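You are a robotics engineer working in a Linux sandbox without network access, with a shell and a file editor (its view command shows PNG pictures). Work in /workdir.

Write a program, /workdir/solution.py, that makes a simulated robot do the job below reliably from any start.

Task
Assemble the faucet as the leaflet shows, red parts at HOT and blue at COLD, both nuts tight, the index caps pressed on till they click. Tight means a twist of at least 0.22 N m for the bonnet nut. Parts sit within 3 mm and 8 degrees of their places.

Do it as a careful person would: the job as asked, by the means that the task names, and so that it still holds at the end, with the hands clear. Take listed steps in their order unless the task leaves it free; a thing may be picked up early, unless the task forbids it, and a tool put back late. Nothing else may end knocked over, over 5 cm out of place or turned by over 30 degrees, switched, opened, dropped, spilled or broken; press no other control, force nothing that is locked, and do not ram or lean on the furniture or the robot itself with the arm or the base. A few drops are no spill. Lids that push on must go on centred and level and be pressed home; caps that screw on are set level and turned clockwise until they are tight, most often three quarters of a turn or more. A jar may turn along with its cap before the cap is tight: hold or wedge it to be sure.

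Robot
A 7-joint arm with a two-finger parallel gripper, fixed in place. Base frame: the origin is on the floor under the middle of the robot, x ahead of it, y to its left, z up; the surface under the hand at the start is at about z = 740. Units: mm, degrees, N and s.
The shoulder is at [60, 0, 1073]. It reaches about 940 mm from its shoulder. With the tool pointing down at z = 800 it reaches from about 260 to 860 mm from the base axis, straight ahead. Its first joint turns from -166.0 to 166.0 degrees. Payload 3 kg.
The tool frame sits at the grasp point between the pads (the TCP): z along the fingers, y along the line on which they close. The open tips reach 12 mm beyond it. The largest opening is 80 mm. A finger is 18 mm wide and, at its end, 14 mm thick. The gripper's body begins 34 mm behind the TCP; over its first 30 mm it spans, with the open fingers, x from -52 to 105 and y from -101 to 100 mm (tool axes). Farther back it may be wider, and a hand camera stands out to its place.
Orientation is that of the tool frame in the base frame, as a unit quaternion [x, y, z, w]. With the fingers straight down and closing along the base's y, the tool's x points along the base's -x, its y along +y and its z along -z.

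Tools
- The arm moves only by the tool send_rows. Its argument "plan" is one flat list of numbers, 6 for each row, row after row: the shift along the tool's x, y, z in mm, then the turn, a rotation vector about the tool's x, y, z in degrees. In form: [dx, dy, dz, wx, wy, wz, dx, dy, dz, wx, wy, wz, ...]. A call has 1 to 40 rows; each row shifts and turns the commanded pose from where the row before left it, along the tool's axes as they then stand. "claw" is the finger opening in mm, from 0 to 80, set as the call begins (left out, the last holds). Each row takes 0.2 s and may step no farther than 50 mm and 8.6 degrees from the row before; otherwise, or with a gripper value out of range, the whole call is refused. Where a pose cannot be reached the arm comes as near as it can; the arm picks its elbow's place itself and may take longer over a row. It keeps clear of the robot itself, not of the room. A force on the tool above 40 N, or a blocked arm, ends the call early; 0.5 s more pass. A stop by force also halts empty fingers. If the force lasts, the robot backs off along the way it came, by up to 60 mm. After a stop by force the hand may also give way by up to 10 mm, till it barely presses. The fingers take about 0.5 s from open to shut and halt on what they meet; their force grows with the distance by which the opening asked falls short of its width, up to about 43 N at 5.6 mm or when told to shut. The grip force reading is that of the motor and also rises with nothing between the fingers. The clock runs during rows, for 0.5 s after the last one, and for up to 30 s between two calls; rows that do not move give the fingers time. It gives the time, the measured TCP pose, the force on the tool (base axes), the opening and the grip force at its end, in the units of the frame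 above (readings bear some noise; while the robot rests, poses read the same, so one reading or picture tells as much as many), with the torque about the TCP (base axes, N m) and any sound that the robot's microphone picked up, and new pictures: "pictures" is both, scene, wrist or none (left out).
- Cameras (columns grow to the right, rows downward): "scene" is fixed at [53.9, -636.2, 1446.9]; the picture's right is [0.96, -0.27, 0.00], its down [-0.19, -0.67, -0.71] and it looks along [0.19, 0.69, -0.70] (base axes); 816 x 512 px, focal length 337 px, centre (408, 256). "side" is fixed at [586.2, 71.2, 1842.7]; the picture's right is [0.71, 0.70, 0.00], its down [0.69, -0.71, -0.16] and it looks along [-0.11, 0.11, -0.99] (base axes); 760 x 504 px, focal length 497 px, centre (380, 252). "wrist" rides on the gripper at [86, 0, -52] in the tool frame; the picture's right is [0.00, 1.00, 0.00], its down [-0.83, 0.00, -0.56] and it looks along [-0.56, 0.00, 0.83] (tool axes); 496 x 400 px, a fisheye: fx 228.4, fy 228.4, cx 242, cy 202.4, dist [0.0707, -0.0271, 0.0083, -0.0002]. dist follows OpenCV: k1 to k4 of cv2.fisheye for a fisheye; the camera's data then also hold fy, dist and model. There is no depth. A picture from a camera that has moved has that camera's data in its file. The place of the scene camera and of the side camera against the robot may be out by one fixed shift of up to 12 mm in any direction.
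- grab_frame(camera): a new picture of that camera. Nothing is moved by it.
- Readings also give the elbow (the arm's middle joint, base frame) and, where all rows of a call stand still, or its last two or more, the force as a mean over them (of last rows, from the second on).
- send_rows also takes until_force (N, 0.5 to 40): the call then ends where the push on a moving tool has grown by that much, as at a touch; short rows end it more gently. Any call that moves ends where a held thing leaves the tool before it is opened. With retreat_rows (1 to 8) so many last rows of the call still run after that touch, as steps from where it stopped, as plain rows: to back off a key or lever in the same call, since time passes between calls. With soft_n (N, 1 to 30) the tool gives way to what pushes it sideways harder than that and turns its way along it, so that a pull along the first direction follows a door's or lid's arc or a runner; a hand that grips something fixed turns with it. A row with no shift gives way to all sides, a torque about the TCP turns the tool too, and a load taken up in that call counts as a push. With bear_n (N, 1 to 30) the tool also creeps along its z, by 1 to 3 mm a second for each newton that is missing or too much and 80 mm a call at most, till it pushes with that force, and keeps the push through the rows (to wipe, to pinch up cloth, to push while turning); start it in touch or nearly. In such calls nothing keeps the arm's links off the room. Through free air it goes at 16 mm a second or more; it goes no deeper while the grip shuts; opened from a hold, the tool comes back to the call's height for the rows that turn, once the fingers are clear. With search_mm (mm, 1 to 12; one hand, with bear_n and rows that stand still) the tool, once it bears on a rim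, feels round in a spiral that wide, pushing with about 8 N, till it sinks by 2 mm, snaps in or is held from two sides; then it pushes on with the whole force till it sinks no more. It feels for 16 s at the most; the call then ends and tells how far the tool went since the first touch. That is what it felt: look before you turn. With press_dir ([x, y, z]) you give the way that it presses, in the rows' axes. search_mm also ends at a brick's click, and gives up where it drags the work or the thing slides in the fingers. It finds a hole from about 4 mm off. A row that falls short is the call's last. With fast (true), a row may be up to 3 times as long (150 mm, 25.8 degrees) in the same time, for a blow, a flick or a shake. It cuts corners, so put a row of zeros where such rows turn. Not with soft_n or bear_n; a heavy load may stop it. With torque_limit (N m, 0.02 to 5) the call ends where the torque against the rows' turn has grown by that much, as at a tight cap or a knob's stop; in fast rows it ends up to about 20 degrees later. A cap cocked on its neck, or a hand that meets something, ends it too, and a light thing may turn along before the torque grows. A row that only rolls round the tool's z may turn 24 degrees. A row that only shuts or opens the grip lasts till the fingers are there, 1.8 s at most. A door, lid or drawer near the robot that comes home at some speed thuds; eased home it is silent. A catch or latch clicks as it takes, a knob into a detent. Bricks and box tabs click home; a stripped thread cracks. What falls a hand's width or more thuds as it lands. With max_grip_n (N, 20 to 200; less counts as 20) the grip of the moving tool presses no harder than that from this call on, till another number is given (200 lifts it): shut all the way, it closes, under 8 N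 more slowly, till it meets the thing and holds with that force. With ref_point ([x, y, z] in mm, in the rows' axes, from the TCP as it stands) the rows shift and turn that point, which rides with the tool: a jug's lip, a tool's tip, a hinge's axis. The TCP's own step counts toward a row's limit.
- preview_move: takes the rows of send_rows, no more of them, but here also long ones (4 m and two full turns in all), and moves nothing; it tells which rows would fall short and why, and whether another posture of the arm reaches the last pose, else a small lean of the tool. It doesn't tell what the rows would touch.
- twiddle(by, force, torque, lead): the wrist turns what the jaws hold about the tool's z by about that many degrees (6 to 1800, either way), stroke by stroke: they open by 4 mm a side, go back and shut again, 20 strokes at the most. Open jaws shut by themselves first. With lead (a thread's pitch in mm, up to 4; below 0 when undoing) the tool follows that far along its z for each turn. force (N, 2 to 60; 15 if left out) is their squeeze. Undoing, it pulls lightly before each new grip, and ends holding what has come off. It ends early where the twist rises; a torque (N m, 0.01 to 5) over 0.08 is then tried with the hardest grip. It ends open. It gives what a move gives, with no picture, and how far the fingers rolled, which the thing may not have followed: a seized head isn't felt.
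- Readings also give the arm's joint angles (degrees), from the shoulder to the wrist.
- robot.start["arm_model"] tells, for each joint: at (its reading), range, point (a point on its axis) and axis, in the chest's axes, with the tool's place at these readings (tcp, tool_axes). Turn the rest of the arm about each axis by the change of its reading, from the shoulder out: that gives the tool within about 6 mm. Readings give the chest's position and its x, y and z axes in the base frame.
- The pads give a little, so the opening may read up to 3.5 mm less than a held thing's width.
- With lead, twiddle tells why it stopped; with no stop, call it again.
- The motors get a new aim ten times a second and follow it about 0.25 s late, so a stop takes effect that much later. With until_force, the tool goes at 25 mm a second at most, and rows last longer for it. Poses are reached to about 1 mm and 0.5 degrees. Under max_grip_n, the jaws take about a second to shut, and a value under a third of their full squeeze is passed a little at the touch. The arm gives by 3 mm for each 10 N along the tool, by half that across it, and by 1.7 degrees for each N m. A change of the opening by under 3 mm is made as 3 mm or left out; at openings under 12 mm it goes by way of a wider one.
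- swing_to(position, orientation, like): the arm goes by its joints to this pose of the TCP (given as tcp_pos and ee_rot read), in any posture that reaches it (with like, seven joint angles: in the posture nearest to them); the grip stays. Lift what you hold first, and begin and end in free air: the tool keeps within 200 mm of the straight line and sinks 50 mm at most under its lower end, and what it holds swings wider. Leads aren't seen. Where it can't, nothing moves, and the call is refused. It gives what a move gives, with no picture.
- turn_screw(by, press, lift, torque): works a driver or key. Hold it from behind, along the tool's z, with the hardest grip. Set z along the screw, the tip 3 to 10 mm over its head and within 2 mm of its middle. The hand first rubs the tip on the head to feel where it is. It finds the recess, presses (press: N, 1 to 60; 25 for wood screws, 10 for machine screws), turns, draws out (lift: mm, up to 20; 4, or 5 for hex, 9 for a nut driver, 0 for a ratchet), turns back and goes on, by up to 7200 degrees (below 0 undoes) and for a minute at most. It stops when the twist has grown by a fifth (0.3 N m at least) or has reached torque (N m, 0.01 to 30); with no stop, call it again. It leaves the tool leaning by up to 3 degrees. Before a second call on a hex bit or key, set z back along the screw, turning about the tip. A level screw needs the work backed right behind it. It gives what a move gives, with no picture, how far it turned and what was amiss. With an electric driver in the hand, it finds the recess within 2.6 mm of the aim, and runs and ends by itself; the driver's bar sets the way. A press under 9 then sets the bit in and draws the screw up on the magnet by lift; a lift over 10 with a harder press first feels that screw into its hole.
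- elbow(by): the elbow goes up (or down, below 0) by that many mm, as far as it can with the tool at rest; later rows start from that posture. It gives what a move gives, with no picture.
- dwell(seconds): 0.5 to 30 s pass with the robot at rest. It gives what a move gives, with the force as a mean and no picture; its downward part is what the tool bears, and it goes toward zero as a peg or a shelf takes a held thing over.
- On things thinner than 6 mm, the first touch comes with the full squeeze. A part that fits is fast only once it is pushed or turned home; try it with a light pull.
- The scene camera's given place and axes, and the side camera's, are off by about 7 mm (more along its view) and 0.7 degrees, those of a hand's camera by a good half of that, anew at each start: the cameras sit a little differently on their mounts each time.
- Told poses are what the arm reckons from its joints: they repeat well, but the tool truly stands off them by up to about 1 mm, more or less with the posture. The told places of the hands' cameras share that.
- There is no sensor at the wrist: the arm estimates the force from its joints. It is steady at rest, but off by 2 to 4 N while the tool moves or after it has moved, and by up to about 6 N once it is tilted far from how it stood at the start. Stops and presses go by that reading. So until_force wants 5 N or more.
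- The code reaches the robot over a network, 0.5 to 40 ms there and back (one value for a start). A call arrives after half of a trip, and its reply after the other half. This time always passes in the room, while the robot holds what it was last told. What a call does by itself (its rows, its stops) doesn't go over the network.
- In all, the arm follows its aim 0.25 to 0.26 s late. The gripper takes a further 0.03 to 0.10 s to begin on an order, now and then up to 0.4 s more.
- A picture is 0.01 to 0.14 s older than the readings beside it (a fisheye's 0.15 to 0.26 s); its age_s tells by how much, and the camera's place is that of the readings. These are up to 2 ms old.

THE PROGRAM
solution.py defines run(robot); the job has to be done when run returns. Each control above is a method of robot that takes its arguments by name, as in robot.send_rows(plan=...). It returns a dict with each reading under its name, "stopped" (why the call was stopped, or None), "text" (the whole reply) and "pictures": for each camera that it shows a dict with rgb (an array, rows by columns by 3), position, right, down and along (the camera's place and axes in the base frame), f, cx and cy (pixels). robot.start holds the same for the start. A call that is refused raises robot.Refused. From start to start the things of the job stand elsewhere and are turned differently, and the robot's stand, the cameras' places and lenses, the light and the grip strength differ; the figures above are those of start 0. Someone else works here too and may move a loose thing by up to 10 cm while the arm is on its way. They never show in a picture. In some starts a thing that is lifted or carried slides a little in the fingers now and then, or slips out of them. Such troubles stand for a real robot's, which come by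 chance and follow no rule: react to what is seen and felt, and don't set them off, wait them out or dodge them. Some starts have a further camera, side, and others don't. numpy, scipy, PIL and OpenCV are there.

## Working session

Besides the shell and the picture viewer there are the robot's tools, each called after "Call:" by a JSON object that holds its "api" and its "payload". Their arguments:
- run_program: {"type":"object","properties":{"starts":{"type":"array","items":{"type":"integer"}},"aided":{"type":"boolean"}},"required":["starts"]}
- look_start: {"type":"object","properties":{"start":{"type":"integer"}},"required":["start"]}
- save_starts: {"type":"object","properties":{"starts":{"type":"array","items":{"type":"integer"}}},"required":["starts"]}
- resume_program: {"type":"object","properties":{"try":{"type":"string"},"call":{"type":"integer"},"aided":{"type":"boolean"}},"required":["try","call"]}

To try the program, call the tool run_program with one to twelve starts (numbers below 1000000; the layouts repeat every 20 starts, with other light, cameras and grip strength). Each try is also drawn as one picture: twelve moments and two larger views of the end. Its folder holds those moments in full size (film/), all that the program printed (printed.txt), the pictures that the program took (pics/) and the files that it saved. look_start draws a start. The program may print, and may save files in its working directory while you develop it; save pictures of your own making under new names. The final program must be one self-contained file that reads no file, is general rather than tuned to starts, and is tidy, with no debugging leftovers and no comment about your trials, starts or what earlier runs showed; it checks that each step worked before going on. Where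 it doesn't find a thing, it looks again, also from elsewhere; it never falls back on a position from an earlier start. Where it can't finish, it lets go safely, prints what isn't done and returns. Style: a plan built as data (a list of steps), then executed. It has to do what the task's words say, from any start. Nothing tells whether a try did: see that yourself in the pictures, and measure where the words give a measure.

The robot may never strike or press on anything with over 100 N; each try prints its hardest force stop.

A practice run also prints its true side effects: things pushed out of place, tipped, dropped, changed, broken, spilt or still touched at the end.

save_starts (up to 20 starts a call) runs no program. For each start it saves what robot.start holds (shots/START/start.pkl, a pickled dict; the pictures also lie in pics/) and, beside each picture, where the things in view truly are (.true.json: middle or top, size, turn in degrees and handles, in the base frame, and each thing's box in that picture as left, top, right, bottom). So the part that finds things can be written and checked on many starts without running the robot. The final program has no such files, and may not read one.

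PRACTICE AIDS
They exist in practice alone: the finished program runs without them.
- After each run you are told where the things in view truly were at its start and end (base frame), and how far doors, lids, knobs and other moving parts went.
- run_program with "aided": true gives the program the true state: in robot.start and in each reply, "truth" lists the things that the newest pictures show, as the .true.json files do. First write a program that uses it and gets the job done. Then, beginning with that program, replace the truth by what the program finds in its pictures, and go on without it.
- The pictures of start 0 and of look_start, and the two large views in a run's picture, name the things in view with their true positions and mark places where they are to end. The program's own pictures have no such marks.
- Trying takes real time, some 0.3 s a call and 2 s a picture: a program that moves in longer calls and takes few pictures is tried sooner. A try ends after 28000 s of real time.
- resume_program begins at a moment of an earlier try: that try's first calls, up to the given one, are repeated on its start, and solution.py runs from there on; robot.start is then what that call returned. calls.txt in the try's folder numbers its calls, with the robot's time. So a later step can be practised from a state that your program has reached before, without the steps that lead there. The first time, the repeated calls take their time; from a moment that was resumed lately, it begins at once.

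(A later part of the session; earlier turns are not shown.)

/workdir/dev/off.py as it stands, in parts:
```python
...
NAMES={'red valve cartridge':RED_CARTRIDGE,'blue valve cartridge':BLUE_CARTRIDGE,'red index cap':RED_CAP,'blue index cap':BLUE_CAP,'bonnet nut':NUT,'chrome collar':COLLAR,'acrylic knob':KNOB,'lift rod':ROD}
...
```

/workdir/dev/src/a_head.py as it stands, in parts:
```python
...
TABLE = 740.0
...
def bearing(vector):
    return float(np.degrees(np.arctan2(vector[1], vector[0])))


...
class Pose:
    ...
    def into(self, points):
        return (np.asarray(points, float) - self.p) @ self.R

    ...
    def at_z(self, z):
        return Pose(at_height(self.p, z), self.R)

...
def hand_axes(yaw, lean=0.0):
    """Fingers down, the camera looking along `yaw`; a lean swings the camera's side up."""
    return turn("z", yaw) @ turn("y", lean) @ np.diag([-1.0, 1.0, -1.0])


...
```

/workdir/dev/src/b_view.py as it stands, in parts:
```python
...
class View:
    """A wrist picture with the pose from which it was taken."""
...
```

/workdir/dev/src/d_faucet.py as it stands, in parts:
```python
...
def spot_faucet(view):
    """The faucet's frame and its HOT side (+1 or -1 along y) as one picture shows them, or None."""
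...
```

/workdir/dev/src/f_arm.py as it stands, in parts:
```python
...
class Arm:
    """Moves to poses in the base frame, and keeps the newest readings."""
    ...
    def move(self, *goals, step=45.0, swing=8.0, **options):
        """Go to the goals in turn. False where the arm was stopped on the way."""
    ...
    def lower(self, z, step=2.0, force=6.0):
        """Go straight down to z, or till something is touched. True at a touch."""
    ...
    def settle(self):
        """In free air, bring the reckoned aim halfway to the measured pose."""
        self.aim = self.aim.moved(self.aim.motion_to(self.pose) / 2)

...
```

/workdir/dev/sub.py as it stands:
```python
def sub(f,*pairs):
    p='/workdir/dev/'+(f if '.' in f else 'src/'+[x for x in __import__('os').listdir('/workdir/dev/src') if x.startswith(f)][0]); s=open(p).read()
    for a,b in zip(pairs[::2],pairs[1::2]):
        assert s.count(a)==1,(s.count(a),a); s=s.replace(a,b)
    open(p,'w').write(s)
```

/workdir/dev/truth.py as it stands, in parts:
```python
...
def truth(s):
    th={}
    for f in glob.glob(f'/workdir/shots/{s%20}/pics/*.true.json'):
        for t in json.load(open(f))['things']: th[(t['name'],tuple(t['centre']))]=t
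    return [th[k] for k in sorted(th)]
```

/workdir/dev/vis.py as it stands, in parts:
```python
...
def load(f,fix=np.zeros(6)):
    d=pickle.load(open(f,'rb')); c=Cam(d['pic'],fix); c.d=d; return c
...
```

```bash
cd /workdir; cat dev/fake.py dev/t14.py dev/off.py dev/log.py dev/truth.py dev/sub.py dev/build.py dev/t13.py; ls runs shots | head -80
```

```text
from off import *
import re
LEAF={}
for f in glob.glob('/workdir/runs/*/log.pkl'):
    pass
FR={3:(690,90,0),6:(353.5,622.3,45),8:(353.5,480.8,45),14:(353.5,551.5,45),18:(740,90,0)}
class FakeArm:
    opening=80
def layout(s):
    if s in FR: x,y,yaw=FR[s]; f=Pose(np.array([x,y,765.]),turn('z',yaw))
    else:
        d=pickle.load(open(f'/workdir/shots/{s}/start.pkl','rb')); f=spot_faucet(View(d['pictures']['wrist'],80,np.zeros(6)))[0]
        R=turn('z',round(bearing(f.R[:,0])/45)*45); q=f.p@R; q[:2]=np.round((q[:2]-40)/50)*50+40; f=Pose(R@q,R)
    w=Worker.__new__(Worker); w.arm=FakeArm(); w.arm.aim=Pose(at_height(f.p,900),hand_axes(60+azimuth(f.p))); w.arm.pose=w.arm.aim
    w.faucet=f; w.fitted=[]; w.held=None; w.mount=np.zeros(6); w.hot_side=1
    L=[t for g in glob.glob(f'/workdir/shots/{s}/pics/*.true.json') for t in json.load(open(g))['things'] if t['name']=='leaflet']
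    L=LEAVES.get(s) or (L and (*L[0]['centre'][:2],L[0]['yaw']))
    w.leaflet=Pose(np.array([L[0],L[1],740.]),turn('z',L[2]+90)).moved(np.array([-96.5,0,0,0,0,0])) if L else None
    w.note_fixtures()
    w.loose=[Thing(NAMES[t['name']],Pose(at_height(t['centre'],NAMES[t['name']].rest))) for t in truth(s) if t['name'] in NAMES]
    w.block=[Thing(ROD_BLOCK,t.pose.at_z(740)) for t in w.loose if t.kind is ROD][0]
    return w
LEAVES={0:(857,108,-86),3:(902,-8,-93),6:(493,766,-47),14:(583,728,-47),18:(960,-21,-89),5:(467,698,-47),2:(617,661,-41),4:(969,-49,-90),10:(852,86,-81)}
from fake import *
for s in range(20):
    w=layout(s); out=[]
    for t in w.loose:
        pts=w.obstacles(t) if t.kind is not ROD else w.obstacles(t)
        best={}
        for lean in (0,15,25,35,45):
            g=[clearance(pts,p,t.kind.width+14) for yaw in YAWS for way in {1,-1 if lean else 1} for p in [holding(t,yaw,lean*way)] if within_reach(p) and TWISTS[0]<=twist(p)<=TWISTS[1]]
            best[lean]=round(max(g),1) if g else None
            if g and max(g)>=6: break
        if len(best)>1: out.append((t.kind.name,w.faucet.into(t.pose.p)[:2].round().tolist(),[None if b is None else float(b) for b in best.values()]))
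    print(s,w.faucet.p[:2].round(),'leaf' if w.leaflet else 'NOLEAF',out)
"offline helpers"
import sys,glob,json,pickle,os
sys.path.insert(0,'/workdir/dev')
from truth import truth
exec(''.join(open(f).read() for f in sorted(glob.glob('/workdir/dev/src/*.py'))))
np.set_printoptions(suppress=True,precision=2,linewidth=200)
def getpic(f):
    d=json.load(open(f[:-4]+'.json')); d['rgb']=cv2.imread(f)[...,::-1].copy(); return d
def survey(run):
    d=pickle.load(open(run+'/log.pkl','rb')); vs=[]
    for e in d['log']:
        if e['tag']=='sweep': continue
        vs.append(View(e['pic'],e['opening'],np.zeros(6),vs[0].wood if vs else None)); vs[-1].tag=e['tag']; vs[-1].truth=e['truth']
    return vs,Pose(*d['frame'])
def save(im,f='/workdir/dev/v.png'): cv2.imwrite(f,np.clip(im,0,255).astype(np.uint8)[...,::-1])
def overlay(v,k,p,half=50,sc=3,dots=True):
    c=v.project(p.out([0,0,k.height/2])).round().astype(int)
    M=np.array([[-sc,0,(c[0]+half)*sc],[0,-sc,(c[1]+half)*sc]],float)
    im=cv2.warpAffine((255*(v.rgb/255)**.75).astype(np.uint8),M,(2*half*sc,)*2,flags=cv2.INTER_CUBIC)
    if dots:
        px=v.project(p.out(k.outline(p.into(v.camera.p))[0])); px=px[v.sample(v.clear,px)>.99]
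        for q in px@M[:,:2].T+M[:,2]: cv2.circle(im,tuple(q.round().astype(int)),1,(0,255,0),-1)
    return im
def grid(ts,cols):
    ts=list(ts)
    while len(ts)%cols: ts.append(np.zeros_like(ts[0]))
    return np.vstack([np.hstack(ts[i:i+cols]) for i in range(0,len(ts),cols)])
NAMES={'red valve cartridge':RED_CARTRIDGE,'blue valve cartridge':BLUE_CARTRIDGE,'red index cap':RED_CAP,'blue index cap':BLUE_CAP,'bonnet nut':NUT,'chrome collar':COLLAR,'acrylic knob':KNOB,'lift rod':ROD}
ALL=[RED_CARTRIDGE,BLUE_CARTRIDGE,NUT,NUT,COLLAR,COLLAR,KNOB,KNOB,RED_CAP,BLUE_CAP,ROD]
KIND={k.name:k for k in ALL}
class Run:
    def __init__(s,r):
        s.dir=glob.glob('/workdir/runs/'+r+'*')[0] if not r.startswith(('runs','/')) else r
        d=pickle.load(open(s.dir+'/log.pkl','rb')); s.calls=d['calls']; s.mount=d['mount']; s.wood=d['wood']
        s.frame=d['frame'] and Pose(*d['frame']); s.leaflet=d['leaflet'] and Pose(*d['leaflet'])
    def view(s,i):
        c=s.calls[i]; p=dict(c['pic'],rgb=cv2.imdecode(c['pic']['rgb'],1)); v=View(p,c['opening'],s.mount,s.wood); v.truth=c['truth']; v.call=c; v.i=i; return v
    def pics(s,*tags): return [i for i,c in enumerate(s.calls) if c['pic'] and all(t in c['st'] for t in tags)]
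def full(v,sc=1,label=''):
    im=cv2.resize((255*(v.rgb[::-1,::-1]/255)**.75).astype(np.uint8),None,fx=sc,fy=sc,interpolation=cv2.INTER_CUBIC); cv2.putText(im,label,(3,14),0,.5,(255,255,0),1); return im
import pickle, sys, traceback, builtins
_run = run
def run(robot):
    np.set_printoptions(suppress=True, precision=1, linewidth=200)
    STD=('time_s','tcp_pos','ee_rot','ft_force','wrist_torque','opening','grasp_force','joint angles','elbow','joints allow','chest','mean force','stops so far')
    NM={'red valve cartridge':RED_CARTRIDGE,'blue valve cartridge':BLUE_CARTRIDGE,'red index cap':RED_CAP,'blue index cap':BLUE_CAP,'bonnet nut':NUT,'chrome collar':COLLAR,'acrylic knob':KNOB,'lift rod':ROD}
    out=open('log.txt','w'); calls=[]; W=[]; state={}
    def note(*a): builtins.print(*a,file=out); out.flush()
    def both(*a): builtins.print('[%d]'%(len(calls)-1),*a); note('**',*a)
    globals()['print']=both
    init=Bench.__init__
    def init2(self,*a): W.append(self); init(self,*a)
    Bench.__init__=init2
    read=Arm.read
    def read2(self,r):
        read(self,r); w=W[0]; f=sys._getframe(1); st=[]
        while f:
            if f.f_code.co_filename==read.__code__.co_filename and f.f_code.co_name not in('run','send','read2','picture','<genexpr>','<listcomp>'): st.append(f.f_code.co_name)
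            f=f.f_back
        ex=[l[:150].replace('the force on the tool changed by as much as was asked','touch').split('; the commanded')[0] for l in r['text'].split('\n') if not l.startswith(STD)]
        h=getattr(w,'held',None); hs=''
        if h and r.get('truth'):
            want=self.pose.out(h.middle); c=[t for t in r['truth'] if NM.get(t['name']) is h.kind]
            if c:
                t=min(c,key=lambda t:np.linalg.norm(t['centre']-want)); d=self.pose.into(t['centre'])-h.middle
                hs='held %s off %s tilt %s'%(h.kind.name,d,t['tilt'])
                if state.get('h') is h and 'let_go' not in st and (np.linalg.norm(d-state['d'])>2.2 or abs(t['tilt']-state['t'])>2.5): builtins.print('[%d] SLIDE'%len(calls),'<'.join(st),hs,'was',state['d'],state['t'],'z %.0f'%self.pose.p[2])
                state.update(h=h,d=d,t=t['tilt'])
        note(len(calls),'%.1f'%r['time_s'],'<'.join(st),self.pose.p,'tw %.0f ln %.0f'%(twist(self.pose),180-self.pose.tilt),'o %.1f/%.0f'%(r['opening'],r['grasp_force']),'F',self.force,'Tz %.2f'%self.torque[2],'q3 %.0f'%r['joint angles'][2],hs,'|'.join(ex))
        odd=[e for e in ex if not e.endswith('touch') and 'snap' not in e and 'tighten' not in st and 'raise_elbow' not in st or 'heard' in e and 'snap' not in e or 'limit at' in e]
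        if odd: builtins.print('[%d]'%len(calls),'<'.join(st[-2:]),self.pose.p,'|'.join(odd).replace('the tool went since the first touch','search')[:110])
        pic=(r.get('pictures') or {}).get('wrist')
        calls.append(dict(st=st,t=r['time_s'],p=self.pose.p,R=self.pose.R,opening=r['opening'],truth=r.get('truth'),text=ex,held=h and (h.kind.name,h.pose.p,h.pose.R),
            pic=pic and dict(pic,rgb=cv2.imencode('.png',np.asarray(pic['rgb']))[1])))
        return r
    Arm.read=read2
    try: _run(robot)
    except Exception: builtins.print(traceback.format_exc()[-900:])
    w=W[0]
    pickle.dump(dict(calls=calls,mount=w.mount,wood=w.wood,frame=w.faucet and (w.faucet.p,w.faucet.R),leaflet=w.leaflet and (w.leaflet.p,w.leaflet.R)),open('log.pkl','wb'))
import json,glob,numpy as np
def truth(s):
    th={}
    for f in glob.glob(f'/workdir/shots/{s%20}/pics/*.true.json'):
        for t in json.load(open(f))['things']: th[(t['name'],tuple(t['centre']))]=t
    return [th[k] for k in sorted(th)]
def sub(f,*pairs):
    p='/workdir/dev/'+(f if '.' in f else 'src/'+[x for x in __import__('os').listdir('/workdir/dev/src') if x.startswith(f)][0]); s=open(p).read()
    for a,b in zip(pairs[::2],pairs[1::2]):
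        assert s.count(a)==1,(s.count(a),a); s=s.replace(a,b)
    open(p,'w').write(s)
import sys,glob
parts=[open(f).read().strip('\n') for f in sorted(glob.glob('/workdir/dev/src/*.py'))+['/workdir/dev/'+a for a in sys.argv[1:]]]
src='\n\n\n'.join(parts)+'\n'
compile(src,'solution.py','exec')
open('/workdir/solution.py','w').write(src); print(len(src.split('\n')),'lines')
from off import *
r=Run(sys.argv[1]); name=sys.argv[2]
for i in range(int(sys.argv[3]),int(sys.argv[4])):
    c=r.calls[i]; ts=[t for t in c['truth'] if any(n in t['name'] for n in name.split(',')) and np.linalg.norm(np.subtract(t['centre'],c['p'])[:2])<30]
    print(i,c['st'][0],'hand %.1f'%hand_yaw(c['R']),'%.1f'%c['p'][2],[(t['name'][-4:],t['centre'],t['yaw'],t['tilt'],t['foot_top_z']) for t in ts],[t[:30] for t in c['text']])
runs:
002_start1
003_start1
004_start10
005_start10
006_start10
007_start10
008_start10
009_start10
010_start10
011_start10
012_start10
013_start10
014_start10
015_start0
015_start14
015_start18
015_start3
015_start6
015_start8
016_start3
017_start3
018_start25
019_start25
020_start25
021_start22
021_start23
021_start24
021_start30
021_start31
021_start38

shots:
0
1
10
11
12
13
14
15
16
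17
18
19
2
3
4
5
6
7
8
9
```

View /workdir/start0/pics/000_scene.png

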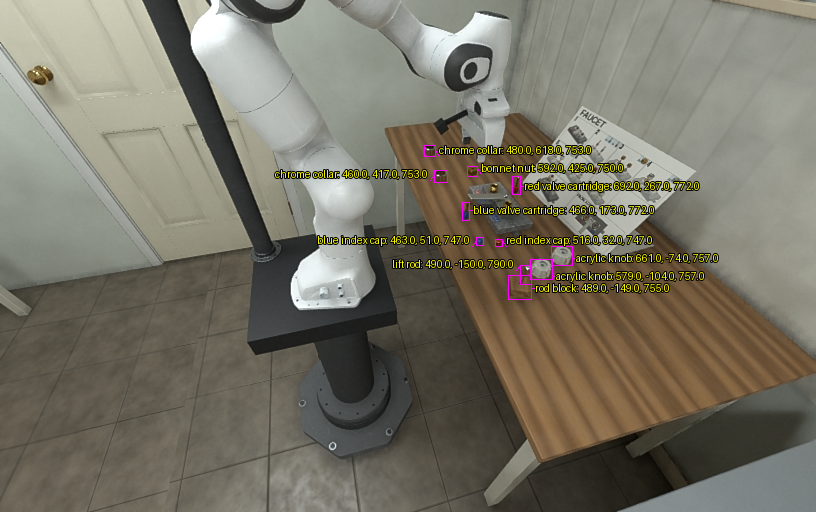

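```bash
cd /workdir; for s in 22 38; do grep -n '\*\*' runs/021_start$s/log.txt | head; tail -n 16 runs/021_start$s/log.txt | cut -c1-220; done
```

```text
118:** nut 1242 2
176:** nut 1135 2
222:** fit knob at HOT: the knob is no longer where it was
231:** fit knob at HOT: there is no clear way for the hand
232:** fit knob at HOT: there is no clear way for the hand
214 423.9 move<let_go<fit [426.4 478.7 885.1] tw 57 ln 0 o 57.3/0 F [ 3.5  2.3 -1.6] Tz -0.34 q3 26  
215 425.4 move<travel<look_from<measure<find<fetch<fit [522.4 504.4 876. ] tw 62 ln 0 o 57.3/0 F [ 2.5  1.8 -1.8] Tz -0.08 q3 23  
216 426.1 look<look_from<measure<find<fetch<fit [522.1 504.4 875.7] tw 62 ln 0 o 57.3/0 F [ 2.8  1.7 -1.8] Tz -0.08 q3 23  
217 427.7 move<travel<look_from<pick<fetch<fit [551.3 428.4 806.7] tw 79 ln 0 o 64.2/0 F [ 0.6  0.6 -0.6] Tz -0.03 q3 22  
218 428.4 look<look_from<pick<fetch<fit [550.6 427.8 805.8] tw 79 ln 0 o 64.2/0 F [ 0.4  0.7 -1. ] Tz 0.00 q3 22  
** fit knob at HOT: the knob is no longer where it was
219 429.9 move<travel<look_from<measure<find<fetch<fit [508.2 498.1 875.2] tw 72 ln 0 o 64.2/0 F [ 0.8 -0.5 -1. ] Tz 0.02 q3 25  
220 430.7 look<look_from<measure<find<fetch<fit [507.9 498.5 875.5] tw 72 ln 0 o 64.2/0 F [ 1.3 -0.1 -1. ] Tz -0.06 q3 25  
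221 435.0 move<travel<look_from<survey<find<fetch<fit [ 116.1  666.7 1022.8] tw -40 ln 0 o 64.2/0 F [ 1.1 -0.2 -1.1] Tz 0.06 q3 29  
222 436.4 look<look_from<survey<find<fetch<fit [ 115.   667.  1022.9] tw -40 ln 0 o 64.2/0 F [ 1.5 -0.5 -1.1] Tz 0.10 q3 29  
223 438.8 move<travel<look_from<survey<find<fetch<fit [ 326.6  454.2 1024.1] tw -15 ln 0 o 64.2/0 F [ 0.3  0.7 -2.1] Tz -0.06 q3 22  
224 439.5 look<look_from<survey<find<fetch<fit [ 326.   455.  1023.8] tw -15 ln 0 o 64.2/0 F [ 1.3  0.3 -1.5] Tz -0.04 q3 22  
225 441.9 move<travel<look_from<survey<find<fetch<fit [ 538.4  241.4 1024. ] tw 18 ln 0 o 64.2/0 F [-0.6 -0.3 -1.2] Tz -0.13 q3 6  
226 442.6 look<look_from<survey<find<fetch<fit [ 538.2  241.6 1024. ] tw 18 ln 0 o 64.2/0 F [-0.7 -0.5 -1.5] Tz -0.12 q3 6  
** fit knob at HOT: there is no clear way for the hand
** fit knob at HOT: there is no clear way for the hand
103:** nut 1113 2
109:** fit bonnet nut at COLD: the bonnet nut is no longer where it was
118:** fit bonnet nut at COLD: there is no clear way for the hand
119:** fit bonnet nut at COLD: there is no clear way for the hand
102 195.6 move<tighten [740.1 141.  884. ] tw 159 ln 0 o 46.4/0 F [ 1.5  0.  -0.3] Tz 0.01 q3 24  
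103 198.6 move<travel<look_from<measure<find<fetch<fit [640.  536.6 877. ] tw 87 ln 0 o 46.4/0 F [ 0.8 -1.2  1.9] Tz 0.10 q3 18  
104 199.3 look<look_from<measure<find<fetch<fit [639.9 536.4 876.9] tw 87 ln 0 o 46.4/0 F [ 1.  -1.2  1.8] Tz 0.10 q3 18  
105 201.0 move<travel<look_from<pick<fetch<fit [698.2 468.2 792.1] tw 84 ln 0 o 50.4/0 F [1.6 0.6 2.2] Tz 0.02 q3 15  
106 201.8 look<look_from<pick<fetch<fit [698.1 468.  791.8] tw 84 ln 0 o 50.4/0 F [1.4 1.8 1. ] Tz 0.04 q3 15  
** fit bonnet nut at COLD: the bonnet nut is no longer where it was
107 203.4 move<travel<look_from<measure<find<fetch<fit [640.1 535.8 877.9] tw 87 ln 0 o 50.4/0 F [ 0.2 -1.8  0.8] Tz 0.04 q3 18  
108 204.1 look<look_from<measure<find<fetch<fit [639.9 536.3 877.3] tw 87 ln 0 o 50.4/0 F [ 0.  -1.4  0.2] Tz 0.08 q3 18  
109 209.8 move<travel<look_from<survey<find<fetch<fit [ 660.2  391.4 1026. ] tw -33 ln 0 o 50.4/0 F [0.6 1.2 2.2] Tz 0.12 q3 -6  
110 210.6 look<look_from<survey<find<fetch<fit [ 660.3  391.4 1026. ] tw -33 ln 0 o 50.4/0 F [0.6 1.6 2.4] Tz 0.10 q3 -6  
111 213.0 move<travel<look_from<survey<find<fetch<fit [ 659.4   90.6 1026.1] tw -8 ln 0 o 50.4/0 F [0.6 0.3 0.3] Tz 0.11 q3 -14  
112 213.7 look<look_from<survey<find<fetch<fit [ 659.6   91.3 1026.2] tw -9 ln 0 o 50.4/0 F [ 1.   0.4 -0.1] Tz 0.12 q3 -14  
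113 216.1 move<travel<look_from<survey<find<fetch<fit [ 659.8 -209.  1026.6] tw 19 ln 0 o 50.4/0 F [ 0.7 -1.   2.2] Tz 0.05 q3 -26  
114 216.8 look<look_from<survey<find<fetch<fit [ 659.8 -209.  1026.7] tw 19 ln 0 o 50.4/0 F [ 0.7 -0.7  2. ] Tz 0.05 q3 -26  
** fit bonnet nut at COLD: there is no clear way for the hand
** fit bonnet nut at COLD: there is no clear way for the hand
```

```bash
cd /workdir/dev; cat > t15.py <<'E'
from off import *
for s in range(20):
    d=pickle.load(open(f'/workdir/shots/{s}/start.pkl','rb')); f=spot_faucet(View(d['pictures']['wrist'],80,np.zeros(6)))
    L=[t for g in glob.glob(f'/workdir/shots/{s}/pics/*.true.json') for t in json.load(open(g))['things'] if t['name']=='leaflet']
    print(s,f and (f[0].p.round(),round(bearing(f[0].R[:,0]))), L and (L[0]['centre'],L[0]['yaw']), sorted(set(t['name'] for t in truth(s))-set(NAMES)))
E
python t15.py
```

```text
0 (array([581., 192., 765.]), 0) [] ['rod block']
1 (array([ 581., -112.,  765.]), 0) ([771.0, -189.0, 873.0], -103.0) ['leaflet', 'rod block']
2 (array([380., 509., 765.]), 43) [] []
3 None [] []
4 None [] []
5 (array([359., 475., 765.]), 45) [] ['rod block']
6 None [] ['rod block']
7 (array([559., 335., 765.]), 45) [] ['rod block']
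8 None ([516.0, 694.0, 873.0], -41.0) ['leaflet', 'rod block']
9 (array([347., 480., 765.]), 45) [] ['rod block']
10 (array([582., 144., 765.]), 0) [] []
11 (array([639.,  92., 765.]), 0) [] []
12 (array([ 523., -387.,  765.]), -48) [] ['rod block']
13 (array([486., 479., 765.]), 45) [] []
14 None [] []
15 (array([636., 139., 765.]), 2) [] ['rod block']
16 (array([583., 136., 765.]), 0) [] []
17 (array([319., 517., 765.]), 45) ([543.0, 688.0, 873.0], -35.0) ['leaflet', 'rod block']
18 None [] []
19 (array([316., 583., 765.]), 47) [] ['rod block']
```

```bash
cd /workdir/dev; cat > e.py <<'E'
from sub import sub
sub('g','''        for rise, radius in sorted(product(range(0, 270, 30), (900, 740, 640, 540)), key=lambda way: way[0] - way[1] / 4):
            up, over = (pose.at_z(max(start.p[2], goal.p[2]) + rise) for pose in (start, goal))
''','''        for rise, radius in sorted(product(range(0, 330, 30), (900, 740, 640, 540)), key=lambda way: way[0] - way[1] / 4):
            up, over = (pose.at_z(max(pose.p[2], CROSSING_HEIGHT + rise)) for pose in (start, goal))
''','''SURVEY_HEIGHT = TABLE + 340
''','''SURVEY_HEIGHT = TABLE + 340
CROSSING_HEIGHT = TABLE + 115  # of the TCP, at the least; the fingertips then clear any loose part
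''')
E
python e.py; python build.py log.py
```

```text
1057 lines
```

Call:
{"api": "run_program", "payload": {"starts": [40,41,42,44,46,47,48,49,52,53], "aided": true}}

```text
start 40: the program ran to its end; ended at 505 s after 280 calls; force stops 0; side effects: none; picture: runs/022_start40/film.png
truly, at the start (base frame, mm): red valve cartridge middle [692.0, 267.0, 772.0], turned -142.0 degrees; chrome collar middle [480.0, 618.0, 753.0], turned -80.0 degrees; acrylic knob middle [661.0, -74.0, 757.0], turned -87.0 degrees; blue valve cartridge middle [466.0, 174.0, 772.0], turned -56.0 degrees; chrome collar middle [460.0, 418.0, 753.0], turned 21.0 degrees; acrylic knob middle [579.0, -104.0, 757.0], turned 176.0 degrees; lift rod middle [490.0, -150.0, 790.0], turned -113.0 degrees; bonnet nut middle [690.0, 557.0, 750.0], turned -34.0 degrees; red index cap middle [516.0, 32.0, 747.0], turned 158.0 degrees; bonnet nut middle [592.0, 425.0, 750.0], turned -142.0 degrees; blue index cap middle [463.0, 51.0, 747.0], turned 157.0 degrees; rod block middle [489.0, -148.0, 755.0], turned -113.0 degrees
truly, at the end (base frame, mm): red valve cartridge middle [590.0, 241.0, 819.0], turned -172.0 degrees; chrome collar middle [590.0, 139.0, 800.0], turned -119.0 degrees; acrylic knob middle [590.0, 241.0, 832.0], turned -67.0 degrees; blue valve cartridge middle [590.0, 139.0, 819.0], turned -16.0 degrees; chrome collar middle [590.0, 241.0, 800.0], turned -9.0 degrees; acrylic knob middle [590.0, 139.0, 832.0], turned -154.0 degrees; lift rod middle [609.0, 191.0, 810.0], turned -74.0 degrees; bonnet nut middle [590.0, 139.0, 805.0], turned -64.0 degrees; red index cap middle [590.0, 241.0, 852.0], turned 178.0 degrees; bonnet nut middle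 [590.0, 241.0, 805.0], turned -171.0 degrees; blue index cap middle [590.0, 139.0, 853.0], turned 179.0 degrees; leaflet middle [857.0, 108.0, 873.0], turned -86.0 degrees; rod block middle [491.0, -150.0, 755.0], turned -113.0 degrees
[97] nut 1264 2
[154] nut 1129 2
[224] fit [589.5 239.7 863.7] search: [-0.8, -1.3, -3.9]|stopped in row 2: it sank and bears again, or is held from two sides
[241] fit blue cap at COLD: the fingers did not close on the blue cap

start 41: the program ran to its end; ended at 509 s after 277 calls; force stops 1, the hardest at 40 N; side effects: none; picture: runs/022_start41/film.png
truly, at the start (base frame, mm): red valve cartridge middle [662.0, 214.0, 772.0], turned 154.0 degrees; chrome collar middle [675.0, 131.0, 753.0], turned -161.0 degrees; acrylic knob middle [586.0, -391.0, 757.0], turned -171.0 degrees; blue valve cartridge middle [657.0, 254.0, 772.0], turned 70.0 degrees; chrome collar middle [463.0, 288.0, 753.0], turned 22.0 degrees; acrylic knob middle [649.0, -554.0, 757.0], turned -87.0 degrees; lift rod middle [487.0, -437.0, 790.0], turned -117.0 degrees; bonnet nut middle [567.0, 201.0, 750.0], turned -161.0 degrees; red index cap middle [463.0, -243.0, 747.0], turned -110.0 degrees; bonnet nut middle [406.0, 55.0, 750.0], turned 32.0 degrees; blue index cap middle [383.0, -375.0, 747.0], turned 45.0 degrees; leaflet middle [771.0, -189.0, 873.0], turned -103.0 degrees
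truly, at the end (base frame, mm): red valve cartridge middle [590.0, -59.0, 819.0], turned 123.0 degrees; chrome collar middle [589.0, -160.0, 800.0], turned 164.0 degrees; acrylic knob middle [591.0, -59.0, 832.0], turned -151.0 degrees; blue valve cartridge middle [590.0, -161.0, 819.0], turned 30.0 degrees; chrome collar middle [591.0, -59.0, 800.0], turned -17.0 degrees; acrylic knob middle [590.0, -161.0, 832.0], turned -48.0 degrees; lift rod middle [609.0, -111.0, 810.0], turned -48.0 degrees; bonnet nut middle [590.0, -161.0, 805.0], turned 139.0 degrees; red index cap middle [590.0, -59.0, 852.0], turned -89.0 degrees; blue index cap middle [590.0, -161.0, 852.0], turned 75.0 degrees; leaflet middle [771.0, -189.0, 873.0], turned -103.0 degrees; rod block middle [486.0, -438.0, 755.0], turned -117.0 degrees
[30] fit [588.7 -61.7 836.8] search: [-1.6, -1.5, 0.2]|stopped in row 2: it sank and bears again, or is held from two sides
[90] nut 1115 2
[135] nut 1128 2
[140] fit collar at HOT: the collar is no longer where it was
[217] fit [ 589.9 -161.7  836. ] stopped in row 2: the force on the tool passed its limit at 40 N (the readings are from after the stop)
[232] fit [589.5 -59.9 863.9] search: [-1.0, 0.1, -3.6]|stopped in row 2: it sank and bears again, or is held from two sides
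[254] fit [ 588.5 -162.2  863.9] search: [-1.3, 0.2, -3.9]|stopped in row 2: it sank and bears again, or is held from two sides

start 42: the program ran to its end; ended at 573 s after 324 calls; force stops 0; side effects: none; picture: runs/022_start42/film.png
truly, at the start (base frame, mm): red valve cartridge middle [162.0, 696.0, 772.0], turned 138.0 degrees; chrome collar middle [254.0, 515.0, 753.0], turned -17.0 degrees; acrylic knob middle [478.0, 547.0, 757.0], turned -10.0 degrees; blue valve cartridge middle [1.0, 624.0, 772.0], turned 133.0 degrees; chrome collar middle [266.0, 339.0, 753.0], turned 169.0 degrees; acrylic knob middle [550.0, 429.0, 757.0], turned 85.0 degrees; lift rod middle [520.0, 127.0, 790.0], turned -29.0 degrees; bonnet nut middle [300.0, 787.0, 750.0], turned -69.0 degrees; red index cap middle [493.0, 329.0, 747.0], turned 57.0 degrees; bonnet nut middle [413.0, 638.0, 750.0], turned 112.0 degrees; blue index cap middle [307.0, 392.0, 747.0], turned -85.0 degrees; rod block middle [519.0, 126.0, 755.0], turned -29.0 degrees
truly, at the end (base frame, mm): red valve cartridge middle [353.0, 553.0, 819.0], turned 118.0 degrees; chrome collar middle [354.0, 553.0, 800.0], turned -65.0 degrees; acrylic knob middle [353.0, 553.0, 832.0], turned -90.0 degrees; blue valve cartridge middle [425.0, 481.0, 819.0], turned 93.0 degrees; chrome collar middle [426.0, 480.0, 800.0], turned 160.0 degrees; acrylic knob middle [426.0, 481.0, 832.0], turned 104.0 degrees; lift rod middle [403.0, 529.0, 810.0], turned 24.0 degrees; bonnet nut middle [425.0, 480.0, 805.0], turned -51.0 degrees; red index cap middle [353.0, 553.0, 852.0], turned 77.0 degrees; bonnet nut middle [353.0, 552.0, 805.0], turned 180.0 degrees; blue index cap middle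 [425.0, 481.0, 852.0], turned -84.0 degrees; leaflet middle [617.0, 661.0, 873.0], turned -41.0 degrees; rod block middle [520.0, 126.0, 755.0], turned -29.0 degrees
[104] nut 1108 2
[169] nut 1224 2
[251] fit [353.8 551.4 863.2] search: [0.0, -0.9, 0.1]|stopped in row 2: it sank and bears again, or is held from two sides
[270] SLIDE move<travel<set_down<fetch<fit held blue cap off [39.1 -0.3 86.1] tilt 0 was [-0.9 -0.3  1. ] 0 z 855
[270] fetch<fit [308.7 389.6 854.6] stopped in row 3: the held thing left the tool
[270] fit blue cap at COLD: the blue cap slipped out of the fingers

start 44: the program ran to its end; ended at 531 s after 284 calls; force stops 0; side effects: none; picture: runs/022_start44/film.png
truly, at the start (base frame, mm): red valve cartridge middle [640.0, 279.0, 772.0], turned 28.0 degrees; chrome collar middle [681.0, 209.0, 753.0], turned -132.0 degrees; acrylic knob middle [591.0, 21.0, 757.0], turned 59.0 degrees; blue valve cartridge middle [894.0, 308.0, 772.0], turned 81.0 degrees; chrome collar middle [571.0, 138.0, 753.0], turned 115.0 degrees; acrylic knob middle [674.0, -179.0, 757.0], turned -24.0 degrees; lift rod middle [739.0, -352.0, 790.0], turned -115.0 degrees; bonnet nut middle [678.0, 356.0, 750.0], turned -40.0 degrees; red index cap middle [590.0, -146.0, 747.0], turned -50.0 degrees; bonnet nut middle [769.0, 289.0, 750.0], turned 9.0 degrees; blue index cap middle [625.0, -58.0, 747.0], turned 98.0 degrees
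truly, at the end (base frame, mm): red valve cartridge middle [740.0, 91.0, 819.0], turned 16.0 degrees; chrome collar middle [739.0, 92.0, 800.0], turned -143.0 degrees; acrylic knob middle [740.0, 92.0, 832.0], turned 109.0 degrees; blue valve cartridge middle [740.0, -11.0, 819.0], turned -22.0 degrees; chrome collar middle [740.0, -12.0, 800.0], turned 95.0 degrees; acrylic knob middle [740.0, -11.0, 832.0], turned -15.0 degrees; lift rod middle [759.0, 40.0, 810.0], turned -64.0 degrees; bonnet nut middle [740.0, -11.0, 805.0], turned -88.0 degrees; red index cap middle [740.0, 91.0, 853.0], turned -31.0 degrees; bonnet nut middle [740.0, 91.0, 805.0], turned -19.0 degrees; blue index cap middle [740.0, -11.0, 853.0], turned 108.0 degrees; leaflet middle [969.0, -49.0, 873.0], turned -90.0 degrees; rod block middle [738.0, -351.0, 755.0], turned -115.0 degrees
[30] SLIDE fit held red cartridge off [ 2.9  1.  -2.4] tilt 6 was [-0.   0.6  0.2] 0 z 836
[30] fit [739.7  96.5 835.6] search: [-1.7, 4.8, -1.5]
[102] nut 1131 2
[111] SLIDE move<pick<fetch<fit held bonnet nut off [ 1.6  1.6 45. ] tilt 0 was [0.4 0.4 0. ] 0 z 809
[111] fetch<fit [676.9 356.8 809.2] stopped in row 3: the held thing left the tool
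[111] fit bonnet nut at COLD: the bonnet nut slipped out of the fingers
[165] nut 1301 2
[247] fit [739.8  90.7 865.2] search: [-1.5, -0.6, -3.8]|stopped in row 2: it sank and bears again, or is held from two sides
[265] fit [740.  -11.5 865.1] search: [-0.6, -0.8, -3.3]|stopped in row 2: it sank and bears again, or is held from two sides

start 46: the program ran to its end; ended at 535 s after 290 calls; force stops 0; side effects: none; picture: runs/022_start46/film.png
truly, at the start (base frame, mm): red valve cartridge middle [207.0, 546.0, 772.0], turned 147.0 degrees; chrome collar middle [176.0, 667.0, 753.0], turned -122.0 degrees; acrylic knob middle [488.0, 244.0, 757.0], turned -23.0 degrees; blue valve cartridge middle [-23.0, 810.0, 772.0], turned -157.0 degrees; chrome collar middle [301.0, 414.0, 753.0], turned 75.0 degrees; acrylic knob middle [238.0, 491.0, 757.0], turned -171.0 degrees; lift rod middle [510.0, 339.0, 790.0], turned -75.0 degrees; bonnet nut middle [139.0, 812.0, 750.0], turned -153.0 degrees; red index cap middle [446.0, 286.0, 747.0], turned -53.0 degrees; bonnet nut middle [218.0, 800.0, 750.0], turned 128.0 degrees; blue index cap middle [443.0, 413.0, 747.0], turned -129.0 degrees; rod block middle [508.0, 339.0, 755.0], turned -75.0 degrees
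truly, at the end (base frame, mm): red valve cartridge middle [318.0, 658.0, 819.0], turned 76.0 degrees; chrome collar middle [317.0, 659.0, 800.0], turned -132.0 degrees; acrylic knob middle [390.0, 587.0, 832.0], turned 7.0 degrees; blue valve cartridge middle [389.0, 587.0, 819.0], turned 174.0 degrees; chrome collar middle [390.0, 587.0, 800.0], turned 74.0 degrees; acrylic knob middle [318.0, 659.0, 832.0], turned -121.0 degrees; lift rod middle [367.0, 636.0, 810.0], turned -45.0 degrees; bonnet nut middle [390.0, 586.0, 805.0], turned 156.0 degrees; red index cap middle [318.0, 658.0, 852.0], turned -13.0 degrees; bonnet nut middle [317.0, 658.0, 805.0], turned 60.0 degrees; blue index cap middle [389.0, 586.0, 853.0], turned -109.0 degrees; leaflet middle [493.0, 766.0, 873.0], turned -47.0 degrees; rod block middle [510.0, 339.0, 755.0], turned -75.0 degrees
[57] fit [390.6 585.6 837.6] search: [-0.3, -0.1, -12.0]|stopped in row 2: it sank and bears again, or is held from two sides
[123] nut 1275 2
[128] fit bonnet nut at COLD: the bonnet nut is no longer where it was
[188] nut 1355 2
[244] fit [390.6 585.8 836. ] search: [-0.3, -0.4, -33.7]|stopped in row 2: it sank and bears again, or is held from two sides
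[259] fit [318.5 657.3 863.4] search: [-0.3, -0.9, -5.0]|stopped in row 2: it sank and bears again, or is held from two sides
[274] fit [389.6 585.7 864. ] search: [-0.8, -0.5, -3.5]|stopped in row 2: it sank and bears again, or is held from two sides

start 47: the program ran to its end; ended at 479 s after 260 calls; force stops 0; side effects: none; picture: runs/022_start47/film.png
truly, at the start (base frame, mm): red valve cartridge middle [542.0, 660.0, 772.0], turned -96.0 degrees; chrome collar middle [297.0, 434.0, 753.0], turned -173.0 degrees; acrylic knob middle [512.0, 175.0, 757.0], turned -11.0 degrees; blue valve cartridge middle [403.0, 333.0, 772.0], turned -17.0 degrees; chrome collar middle [427.0, 413.0, 753.0], turned 166.0 degrees; acrylic knob middle [664.0, 204.0, 757.0], turned -163.0 degrees; lift rod middle [714.0, -28.0, 790.0], turned -28.0 degrees; bonnet nut middle [420.0, 506.0, 750.0], turned -147.0 degrees; red index cap middle [695.0, 96.0, 747.0], turned 97.0 degrees; bonnet nut middle [520.0, 576.0, 750.0], turned -143.0 degrees; blue index cap middle [604.0, 104.0, 747.0], turned -4.0 degrees
truly, at the end (base frame, mm): red valve cartridge middle [530.0, 375.0, 819.0], turned -156.0 degrees; chrome collar middle [530.0, 375.0, 800.0], turned 157.0 degrees; acrylic knob middle [512.0, 175.0, 757.0], turned -11.0 degrees; blue valve cartridge middle [602.0, 303.0, 819.0], turned -27.0 degrees; chrome collar middle [427.0, 413.0, 753.0], turned 166.0 degrees; acrylic knob middle [664.0, 204.0, 757.0], turned -163.0 degrees; lift rod middle [714.0, -28.0, 790.0], turned -28.0 degrees; bonnet nut middle [530.0, 375.0, 805.0], turned -175.0 degrees; red index cap middle [695.0, 96.0, 747.0], turned 97.0 degrees; bonnet nut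 middle [602.0, 303.0, 805.0], turned -80.0 degrees; blue index cap middle [604.0, 104.0, 747.0], turned -4.0 degrees; rod block middle [713.0, -29.0, 755.0], turned -28.0 degrees; leaflet middle [775.0, 411.0, 873.0], turned -39.0 degrees
[101] nut 1117 2
[147] nut 1126 2
[196] fit collar at COLD: no collar is to be seen
[228] fit collar at COLD: no collar is to be seen
[260] fit collar at COLD: no collar is to be seen

start 48: the program ran to its end; ended at 498 s after 274 calls; force stops 1, the hardest at 40 N; side effects: none; picture: runs/022_start48/film.png
truly, at the start (base frame, mm): red valve cartridge middle [52.0, 628.0, 772.0], turned 115.0 degrees; chrome collar middle [116.0, 465.0, 753.0], turned -132.0 degrees; acrylic knob middle [520.0, 401.0, 757.0], turned 52.0 degrees; blue valve cartridge middle [236.0, 656.0, 772.0], turned 151.0 degrees; chrome collar middle [196.0, 428.0, 753.0], turned 132.0 degrees; acrylic knob middle [561.0, 185.0, 757.0], turned -136.0 degrees; lift rod middle [469.0, 268.0, 790.0], turned -13.0 degrees; bonnet nut middle [155.0, 636.0, 750.0], turned 4.0 degrees; red index cap middle [425.0, 139.0, 747.0], turned 18.0 degrees; bonnet nut middle [171.0, 555.0, 750.0], turned 28.0 degrees; blue index cap middle [348.0, 296.0, 747.0], turned 1.0 degrees; rod block middle [468.0, 267.0, 755.0], turned -13.0 degrees
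truly, at the end (base frame, mm): red valve cartridge middle [317.0, 517.0, 819.0], turned 85.0 degrees; chrome collar middle [390.0, 445.0, 800.0], turned -162.0 degrees; acrylic knob middle [317.0, 517.0, 832.0], turned 82.0 degrees; blue valve cartridge middle [390.0, 445.0, 819.0], turned 131.0 degrees; chrome collar middle [318.0, 517.0, 800.0], turned 121.0 degrees; acrylic knob middle [390.0, 445.0, 832.0], turned -105.0 degrees; lift rod middle [367.0, 493.0, 810.0], turned 17.0 degrees; bonnet nut middle [390.0, 445.0, 805.0], turned -50.0 degrees; red index cap middle [317.0, 517.0, 852.0], turned 57.0 degrees; bonnet nut middle [317.0, 517.0, 805.0], turned -11.0 degrees; blue index cap middle [390.0, 445.0, 852.0], turned 12.0 degrees; leaflet middle [516.0, 694.0, 873.0], turned -41.0 degrees; rod block middle [468.0, 267.0, 755.0], turned -13.0 degrees
[89] nut 1122 2
[123] grip<tighten [390.5 445.1 818.8] stopped in row 1: the force on the tool passed its limit at 40 N (the readings are from after the stop)
[159] nut 1795 2
[201] fit [317.7 516.8 836.3] search: [-0.4, -0.9, 0.1]|stopped in row 2: it sank and bears again, or is held from two sides
[230] fit [318.2 516.1 863.4] search: [-0.9, -2.0, -4.5]|stopped in row 2: it sank and bears again, or is held from two sides

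start 49: the program ran to its end; ended at 452 s after 253 calls; force stops 0; side effects: none; picture: runs/022_start49/film.png
truly, at the start (base frame, mm): red valve cartridge middle [321.0, 637.0, 772.0], turned -74.0 degrees; chrome collar middle [116.0, 572.0, 753.0], turned 128.0 degrees; acrylic knob middle [323.0, 286.0, 757.0], turned 24.0 degrees; blue valve cartridge middle [250.0, 659.0, 772.0], turned -99.0 degrees; chrome collar middle [146.0, 434.0, 753.0], turned -170.0 degrees; acrylic knob middle [494.0, 415.0, 757.0], turned -80.0 degrees; lift rod middle [627.0, 238.0, 790.0], turned -58.0 degrees; bonnet nut middle [203.0, 752.0, 750.0], turned -23.0 degrees; red index cap middle [507.0, 142.0, 747.0], turned -49.0 degrees; bonnet nut middle [196.0, 629.0, 750.0], turned 127.0 degrees; blue index cap middle [474.0, 324.0, 747.0], turned -7.0 degrees
truly, at the end (base frame, mm): red valve cartridge middle [317.0, 517.0, 819.0], turned -74.0 degrees; chrome collar middle [389.0, 444.0, 800.0], turned 98.0 degrees; acrylic knob middle [389.0, 444.0, 832.0], turned 24.0 degrees; blue valve cartridge middle [389.0, 445.0, 819.0], turned -119.0 degrees; chrome collar middle [318.0, 516.0, 800.0], turned 170.0 degrees; acrylic knob middle [317.0, 517.0, 832.0], turned -100.0 degrees; lift rod middle [369.0, 495.0, 810.0], turned -8.0 degrees; bonnet nut middle [390.0, 445.0, 805.0], turned -71.0 degrees; red index cap middle [317.0, 517.0, 852.0], turned 2.0 degrees; bonnet nut middle [317.0, 517.0, 805.0], turned 99.0 degrees; blue index cap middle [389.0, 445.0, 853.0], turned 13.0 degrees; leaflet middle [530.0, 682.0, 873.0], turned -39.0 degrees; rod block middle [626.0, 238.0, 755.0], turned -57.0 degrees
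[97] nut 1332 2
[143] nut 1116 2

start 52: the program ran to its end; ended at 281 s after 142 calls; force stops 0; side effects: none; picture: runs/022_start52/film.png
truly, at the start (base frame, mm): red valve cartridge middle [545.0, -91.0, 772.0], turned 56.0 degrees; chrome collar middle [625.0, -104.0, 753.0], turned -93.0 degrees; acrylic knob middle [175.0, -535.0, 757.0], turned -124.0 degrees; blue valve cartridge middle [502.0, -505.0, 772.0], turned -30.0 degrees; chrome collar middle [492.0, -293.0, 753.0], turned -85.0 degrees; acrylic knob middle [356.0, -683.0, 757.0], turned 160.0 degrees; lift rod middle [313.0, -539.0, 790.0], turned -146.0 degrees; bonnet nut middle [705.0, -153.0, 750.0], turned 142.0 degrees; red index cap middle [236.0, -435.0, 747.0], turned -168.0 degrees; bonnet nut middle [781.0, -176.0, 750.0], turned -167.0 degrees; blue index cap middle [339.0, -452.0, 747.0], turned 176.0 degrees; rod block middle [313.0, -537.0, 755.0], turned -146.0 degrees
truly, at the end (base frame, mm): red valve cartridge middle [553.0, -353.0, 819.0], turned 25.0 degrees; chrome collar middle [625.0, -104.0, 753.0], turned -93.0 degrees; acrylic knob middle [175.0, -535.0, 757.0], turned -124.0 degrees; blue valve cartridge middle [480.0, -425.0, 819.0], turned -23.0 degrees; chrome collar middle [492.0, -293.0, 753.0], turned -85.0 degrees; acrylic knob middle [356.0, -683.0, 757.0], turned 160.0 degrees; lift rod middle [313.0, -539.0, 790.0], turned -146.0 degrees; bonnet nut middle [552.0, -353.0, 805.0], turned 103.0 degrees; red index cap middle [236.0, -435.0, 747.0], turned -168.0 degrees; bonnet nut middle [480.0, -425.0, 805.0], turned 135.0 degrees; blue index cap middle [339.0, -452.0, 747.0], turned 176.0 degrees; leaflet middle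 [760.0, -532.0, 873.0], turned -127.0 degrees; rod block middle [313.0, -537.0, 755.0], turned -146.0 degrees
[44] fit [ 478.  -423.1  837.5] search: [-1.8, 1.9, -0.1]|stopped in row 2: it sank and bears again, or is held from two sides
[90] nut 1110 2
[135] nut 1131 2
[138] fit collar at HOT: there is no room to grip the collar
[140] fit collar at HOT: there is no room to grip the collar
[142] fit collar at HOT: there is no room to grip the collar

start 53: the program ran to its end; ended at 285 s after 143 calls; force stops 0; side effects: none; picture: runs/022_start53/film.png
truly, at the start (base frame, mm): red valve cartridge middle [274.0, 611.0, 772.0], turned -92.0 degrees; chrome collar middle [367.0, 456.0, 753.0], turned -4.0 degrees; acrylic knob middle [635.0, 321.0, 757.0], turned 171.0 degrees; blue valve cartridge middle [495.0, 590.0, 772.0], turned -98.0 degrees; chrome collar middle [471.0, 387.0, 753.0], turned 24.0 degrees; acrylic knob middle [780.0, 338.0, 757.0], turned -149.0 degrees; lift rod middle [758.0, 245.0, 790.0], turned -76.0 degrees; bonnet nut middle [250.0, 502.0, 750.0], turned -88.0 degrees; red index cap middle [569.0, 171.0, 747.0], turned -168.0 degrees; bonnet nut middle [478.0, 660.0, 750.0], turned 65.0 degrees; blue index cap middle [544.0, 315.0, 747.0], turned 59.0 degrees
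truly, at the end (base frame, mm): red valve cartridge middle [459.0, 517.0, 819.0], turned -111.0 degrees; chrome collar middle [367.0, 456.0, 753.0], turned -4.0 degrees; acrylic knob middle [635.0, 321.0, 757.0], turned 171.0 degrees; blue valve cartridge middle [531.0, 444.0, 819.0], turned -108.0 degrees; chrome collar middle [471.0, 387.0, 753.0], turned 24.0 degrees; acrylic knob middle [780.0, 338.0, 757.0], turned -149.0 degrees; lift rod middle [758.0, 245.0, 790.0], turned -76.0 degrees; bonnet nut middle [531.0, 445.0, 805.0], turned -136.0 degrees; red index cap middle [569.0, 171.0, 747.0], turned -168.0 degrees; bonnet nut middle [459.0, 517.0, 805.0], turned 66.0 degrees; blue index cap middle [544.0, 315.0, 747.0], turned 59.0 degrees; leaflet middle [724.0, 640.0, 873.0], turned -50.0 degrees; rod block middle [756.0, 245.0, 755.0], turned -76.0 degrees
[30] SLIDE fit held red cartridge off [ 1.9  1.  -2.3] tilt 7 was [-0.7  0.8 -0.3] 0 z 836
[30] fit [456.4 521.2 835.9] search: [-3.5, 3.9, -1.1]
[45] fit [531.8 445.4 835.3] search: [0.1, -0.9, -12.2]|stopped in row 2: it sank and bears again, or is held from two sides
[91] nut 1150 2
[136] nut 1132 2
[139] fit collar at HOT: there is no room to grip the collar
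[141] fit collar at HOT: there is no room to grip the collar
[143] fit collar at HOT: there is no room to grip the collar
```

```bash
cd /workdir; sed -n 22,36p runs/022_start49/log.txt | cut -c1-170; sed -n 22,36p runs/022_start49/calls.txt | cut -c1-100
cat > dev/x4.py <<'E'
def run(robot):
    arm = Arm(robot)
    t = [t for t in robot.start.get('truth') or [] if 'red valve' in t['name']]
    stem = np.array([317.5, 516.8, 851.0])
    arm.move(arm.aim.at_z(900), claw=0)
    def probe(x, y, yaw):
        R = hand_axes(yaw)
        p = Pose(stem - R @ [x, y, 0], R)
        arm.move(arm.aim.at_z(875), p.at_z(875)); arm.settle(); arm.move(p.at_z(875 if abs(y) < 40 and abs(x) < 20 else 830))
        hit = arm.lower(782 if np.hypot(x, y) > 40 else 806, step=1.5, force=5)
        print((x, y), 'hit' if hit else 'free', arm.pose.into(stem).round(1), arm.force.round(0))
    for x in (0, 15, 20, 24, 28, 32, 36, -20, -26, -32):
        probe(x, -65, 45)
    for y in (-90, -100, -104, -108):
        probe(0, y, 45)
    for x, y in ((20, -95), (26, -95), (26, -40), (32, -40), (-32, -40), (-45, -30)):
        probe(x, y, 45)
    for x, y in ((42, 0), (60, 0), (80, 0), (95, 0), (60, 14), (60, 22), (90, 22), (30, 0)):
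        probe(x, y, 135)
    for x, y in ((-42, 0), (-52, 0), (-30, 0)):
        probe(x, y, -5)
    for y in (-20, -23, -26, -29):
        probe(0, y, 45)
    arm.move(arm.aim.at_z(900))
E
python dev/build.py x4.py
```

```text
21 36.3 look<look_from<pick<fetch<fit [321.2 637.1 837. ] tw 52 ln 0 o 22.6/0 F [ 0.6 -0.2  0.8] Tz 0.23 q3 18  
22 39.3 move<lower<pick<fetch<fit [321.7 637.4 789.9] tw 52 ln 0 o 22.6/0 F [-0.1  0.1  1.4] Tz 0.21 q3 17  
23 40.6 grip<pick<fetch<fit [321.7 637.5 790.1] tw 52 ln 0 o 7.2/25 F [-0.2  0.4  1.3] Tz 0.22 q3 17  
24 41.4 look<pick<fetch<fit [321.7 637.4 790.1] tw 52 ln 0 o 7.2/25 F [-0.2  0.3  1.4] Tz 0.22 q3 17 held red cartridge off [0.1 1.  0. ] tilt 0 
25 42.5 move<pick<fetch<fit [321.  637.1 834.3] tw 52 ln 0 o 7.2/25 F [ 0.   0.5 -0.2] Tz 0.04 q3 19 held red cartridge off [0.2 0.3 0.2] tilt 0 
26 44.2 move<travel<fit [316.7 517.1 863.5] tw 57 ln 0 o 7.2/25 F [-0.1  0.2  0.1] Tz 0.11 q3 22 held red cartridge off [ 0.4  0.  -0.6] tilt 0 
27 45.0 look<fit [316.7 517.1 863.5] tw 57 ln 0 o 7.2/25 F [0.1 0.1 0.1] Tz 0.10 q3 22 held red cartridge off [ 0.4  0.  -0.6] tilt 0 
28 45.7 move<fit [316.9 517.2 854.8] tw 57 ln 0 o 7.2/25 F [0.7 0.2 1.2] Tz 0.34 q3 21 held red cartridge off [ 0.4  0.3 -0.3] tilt 0 
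29 48.6 move<lower<fit [317.3 517.3 837. ] tw 57 ln 0 o 7.2/25 F [-0.1 -0.1  1.8] Tz 0.22 q3 20 held red cartridge off [ 0.3  0.7 -0.1] tilt 0 stopped in row 11: touch
30 49.9 grip<let_go<fit [317.3 517.3 837. ] tw 57 ln 0 o 20.3/0 F [-0.1 -0.3  1.8] Tz 0.22 q3 20 held red cartridge off [ 0.3  0.7 -0.1] tilt 0 
31 51.0 move<let_go<fit [316.4 516.8 885. ] tw 56 ln 0 o 20.3/0 F [ 0.9  0.8 -0.2] Tz -0.03 q3 23  
32 52.8 move<travel<look_from<measure<find<fetch<fit [187.6 714.2 886.2] tw 60 ln 0 o 20.3/0 F [ 0.7 -1.6  1. ] Tz 0.16 q3 26  
33 53.5 look<look_from<measure<find<fetch<fit [187.2 713.8 886.2] tw 60 ln 0 o 20.3/0 F [ 1.5 -1.5  0.7] Tz 0.16 q3 26  
34 54.9 move<travel<look_from<pick<fetch<fit [250.6 658.7 836.4] tw 66 ln 0 o 20.3/0 F [ 0.4 -0.4  0.9] Tz 0.04 q3 25  
35 55.6 look<look_from<pick<fetch<fit [250.3 658.5 836.1] tw 66 ln 0 o 20.3/0 F [ 0.6 -0.9  1.2] Tz 0.05 q3 25  
22 39.3 s send_rows
23 40.6 s send_rows
24 41.4 s send_rows
25 42.5 s send_rows
26 44.2 s send_rows
27 45.0 s send_rows
28 45.7 s send_rows
29 48.6 s send_rows
30 49.9 s send_rows
31 51.0 s send_rows
32 52.8 s send_rows
33 53.5 s send_rows
34 54.9 s send_rows
35 55.6 s send_rows
36 58.6 s send_rows
1041 lines
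```

```bash
cd /workdir; sed -i 's/probe(x, y, -5)/probe(x, y, -40)/' dev/x4.py; python dev/build.py x4.py
```

```text
1041 lines
```

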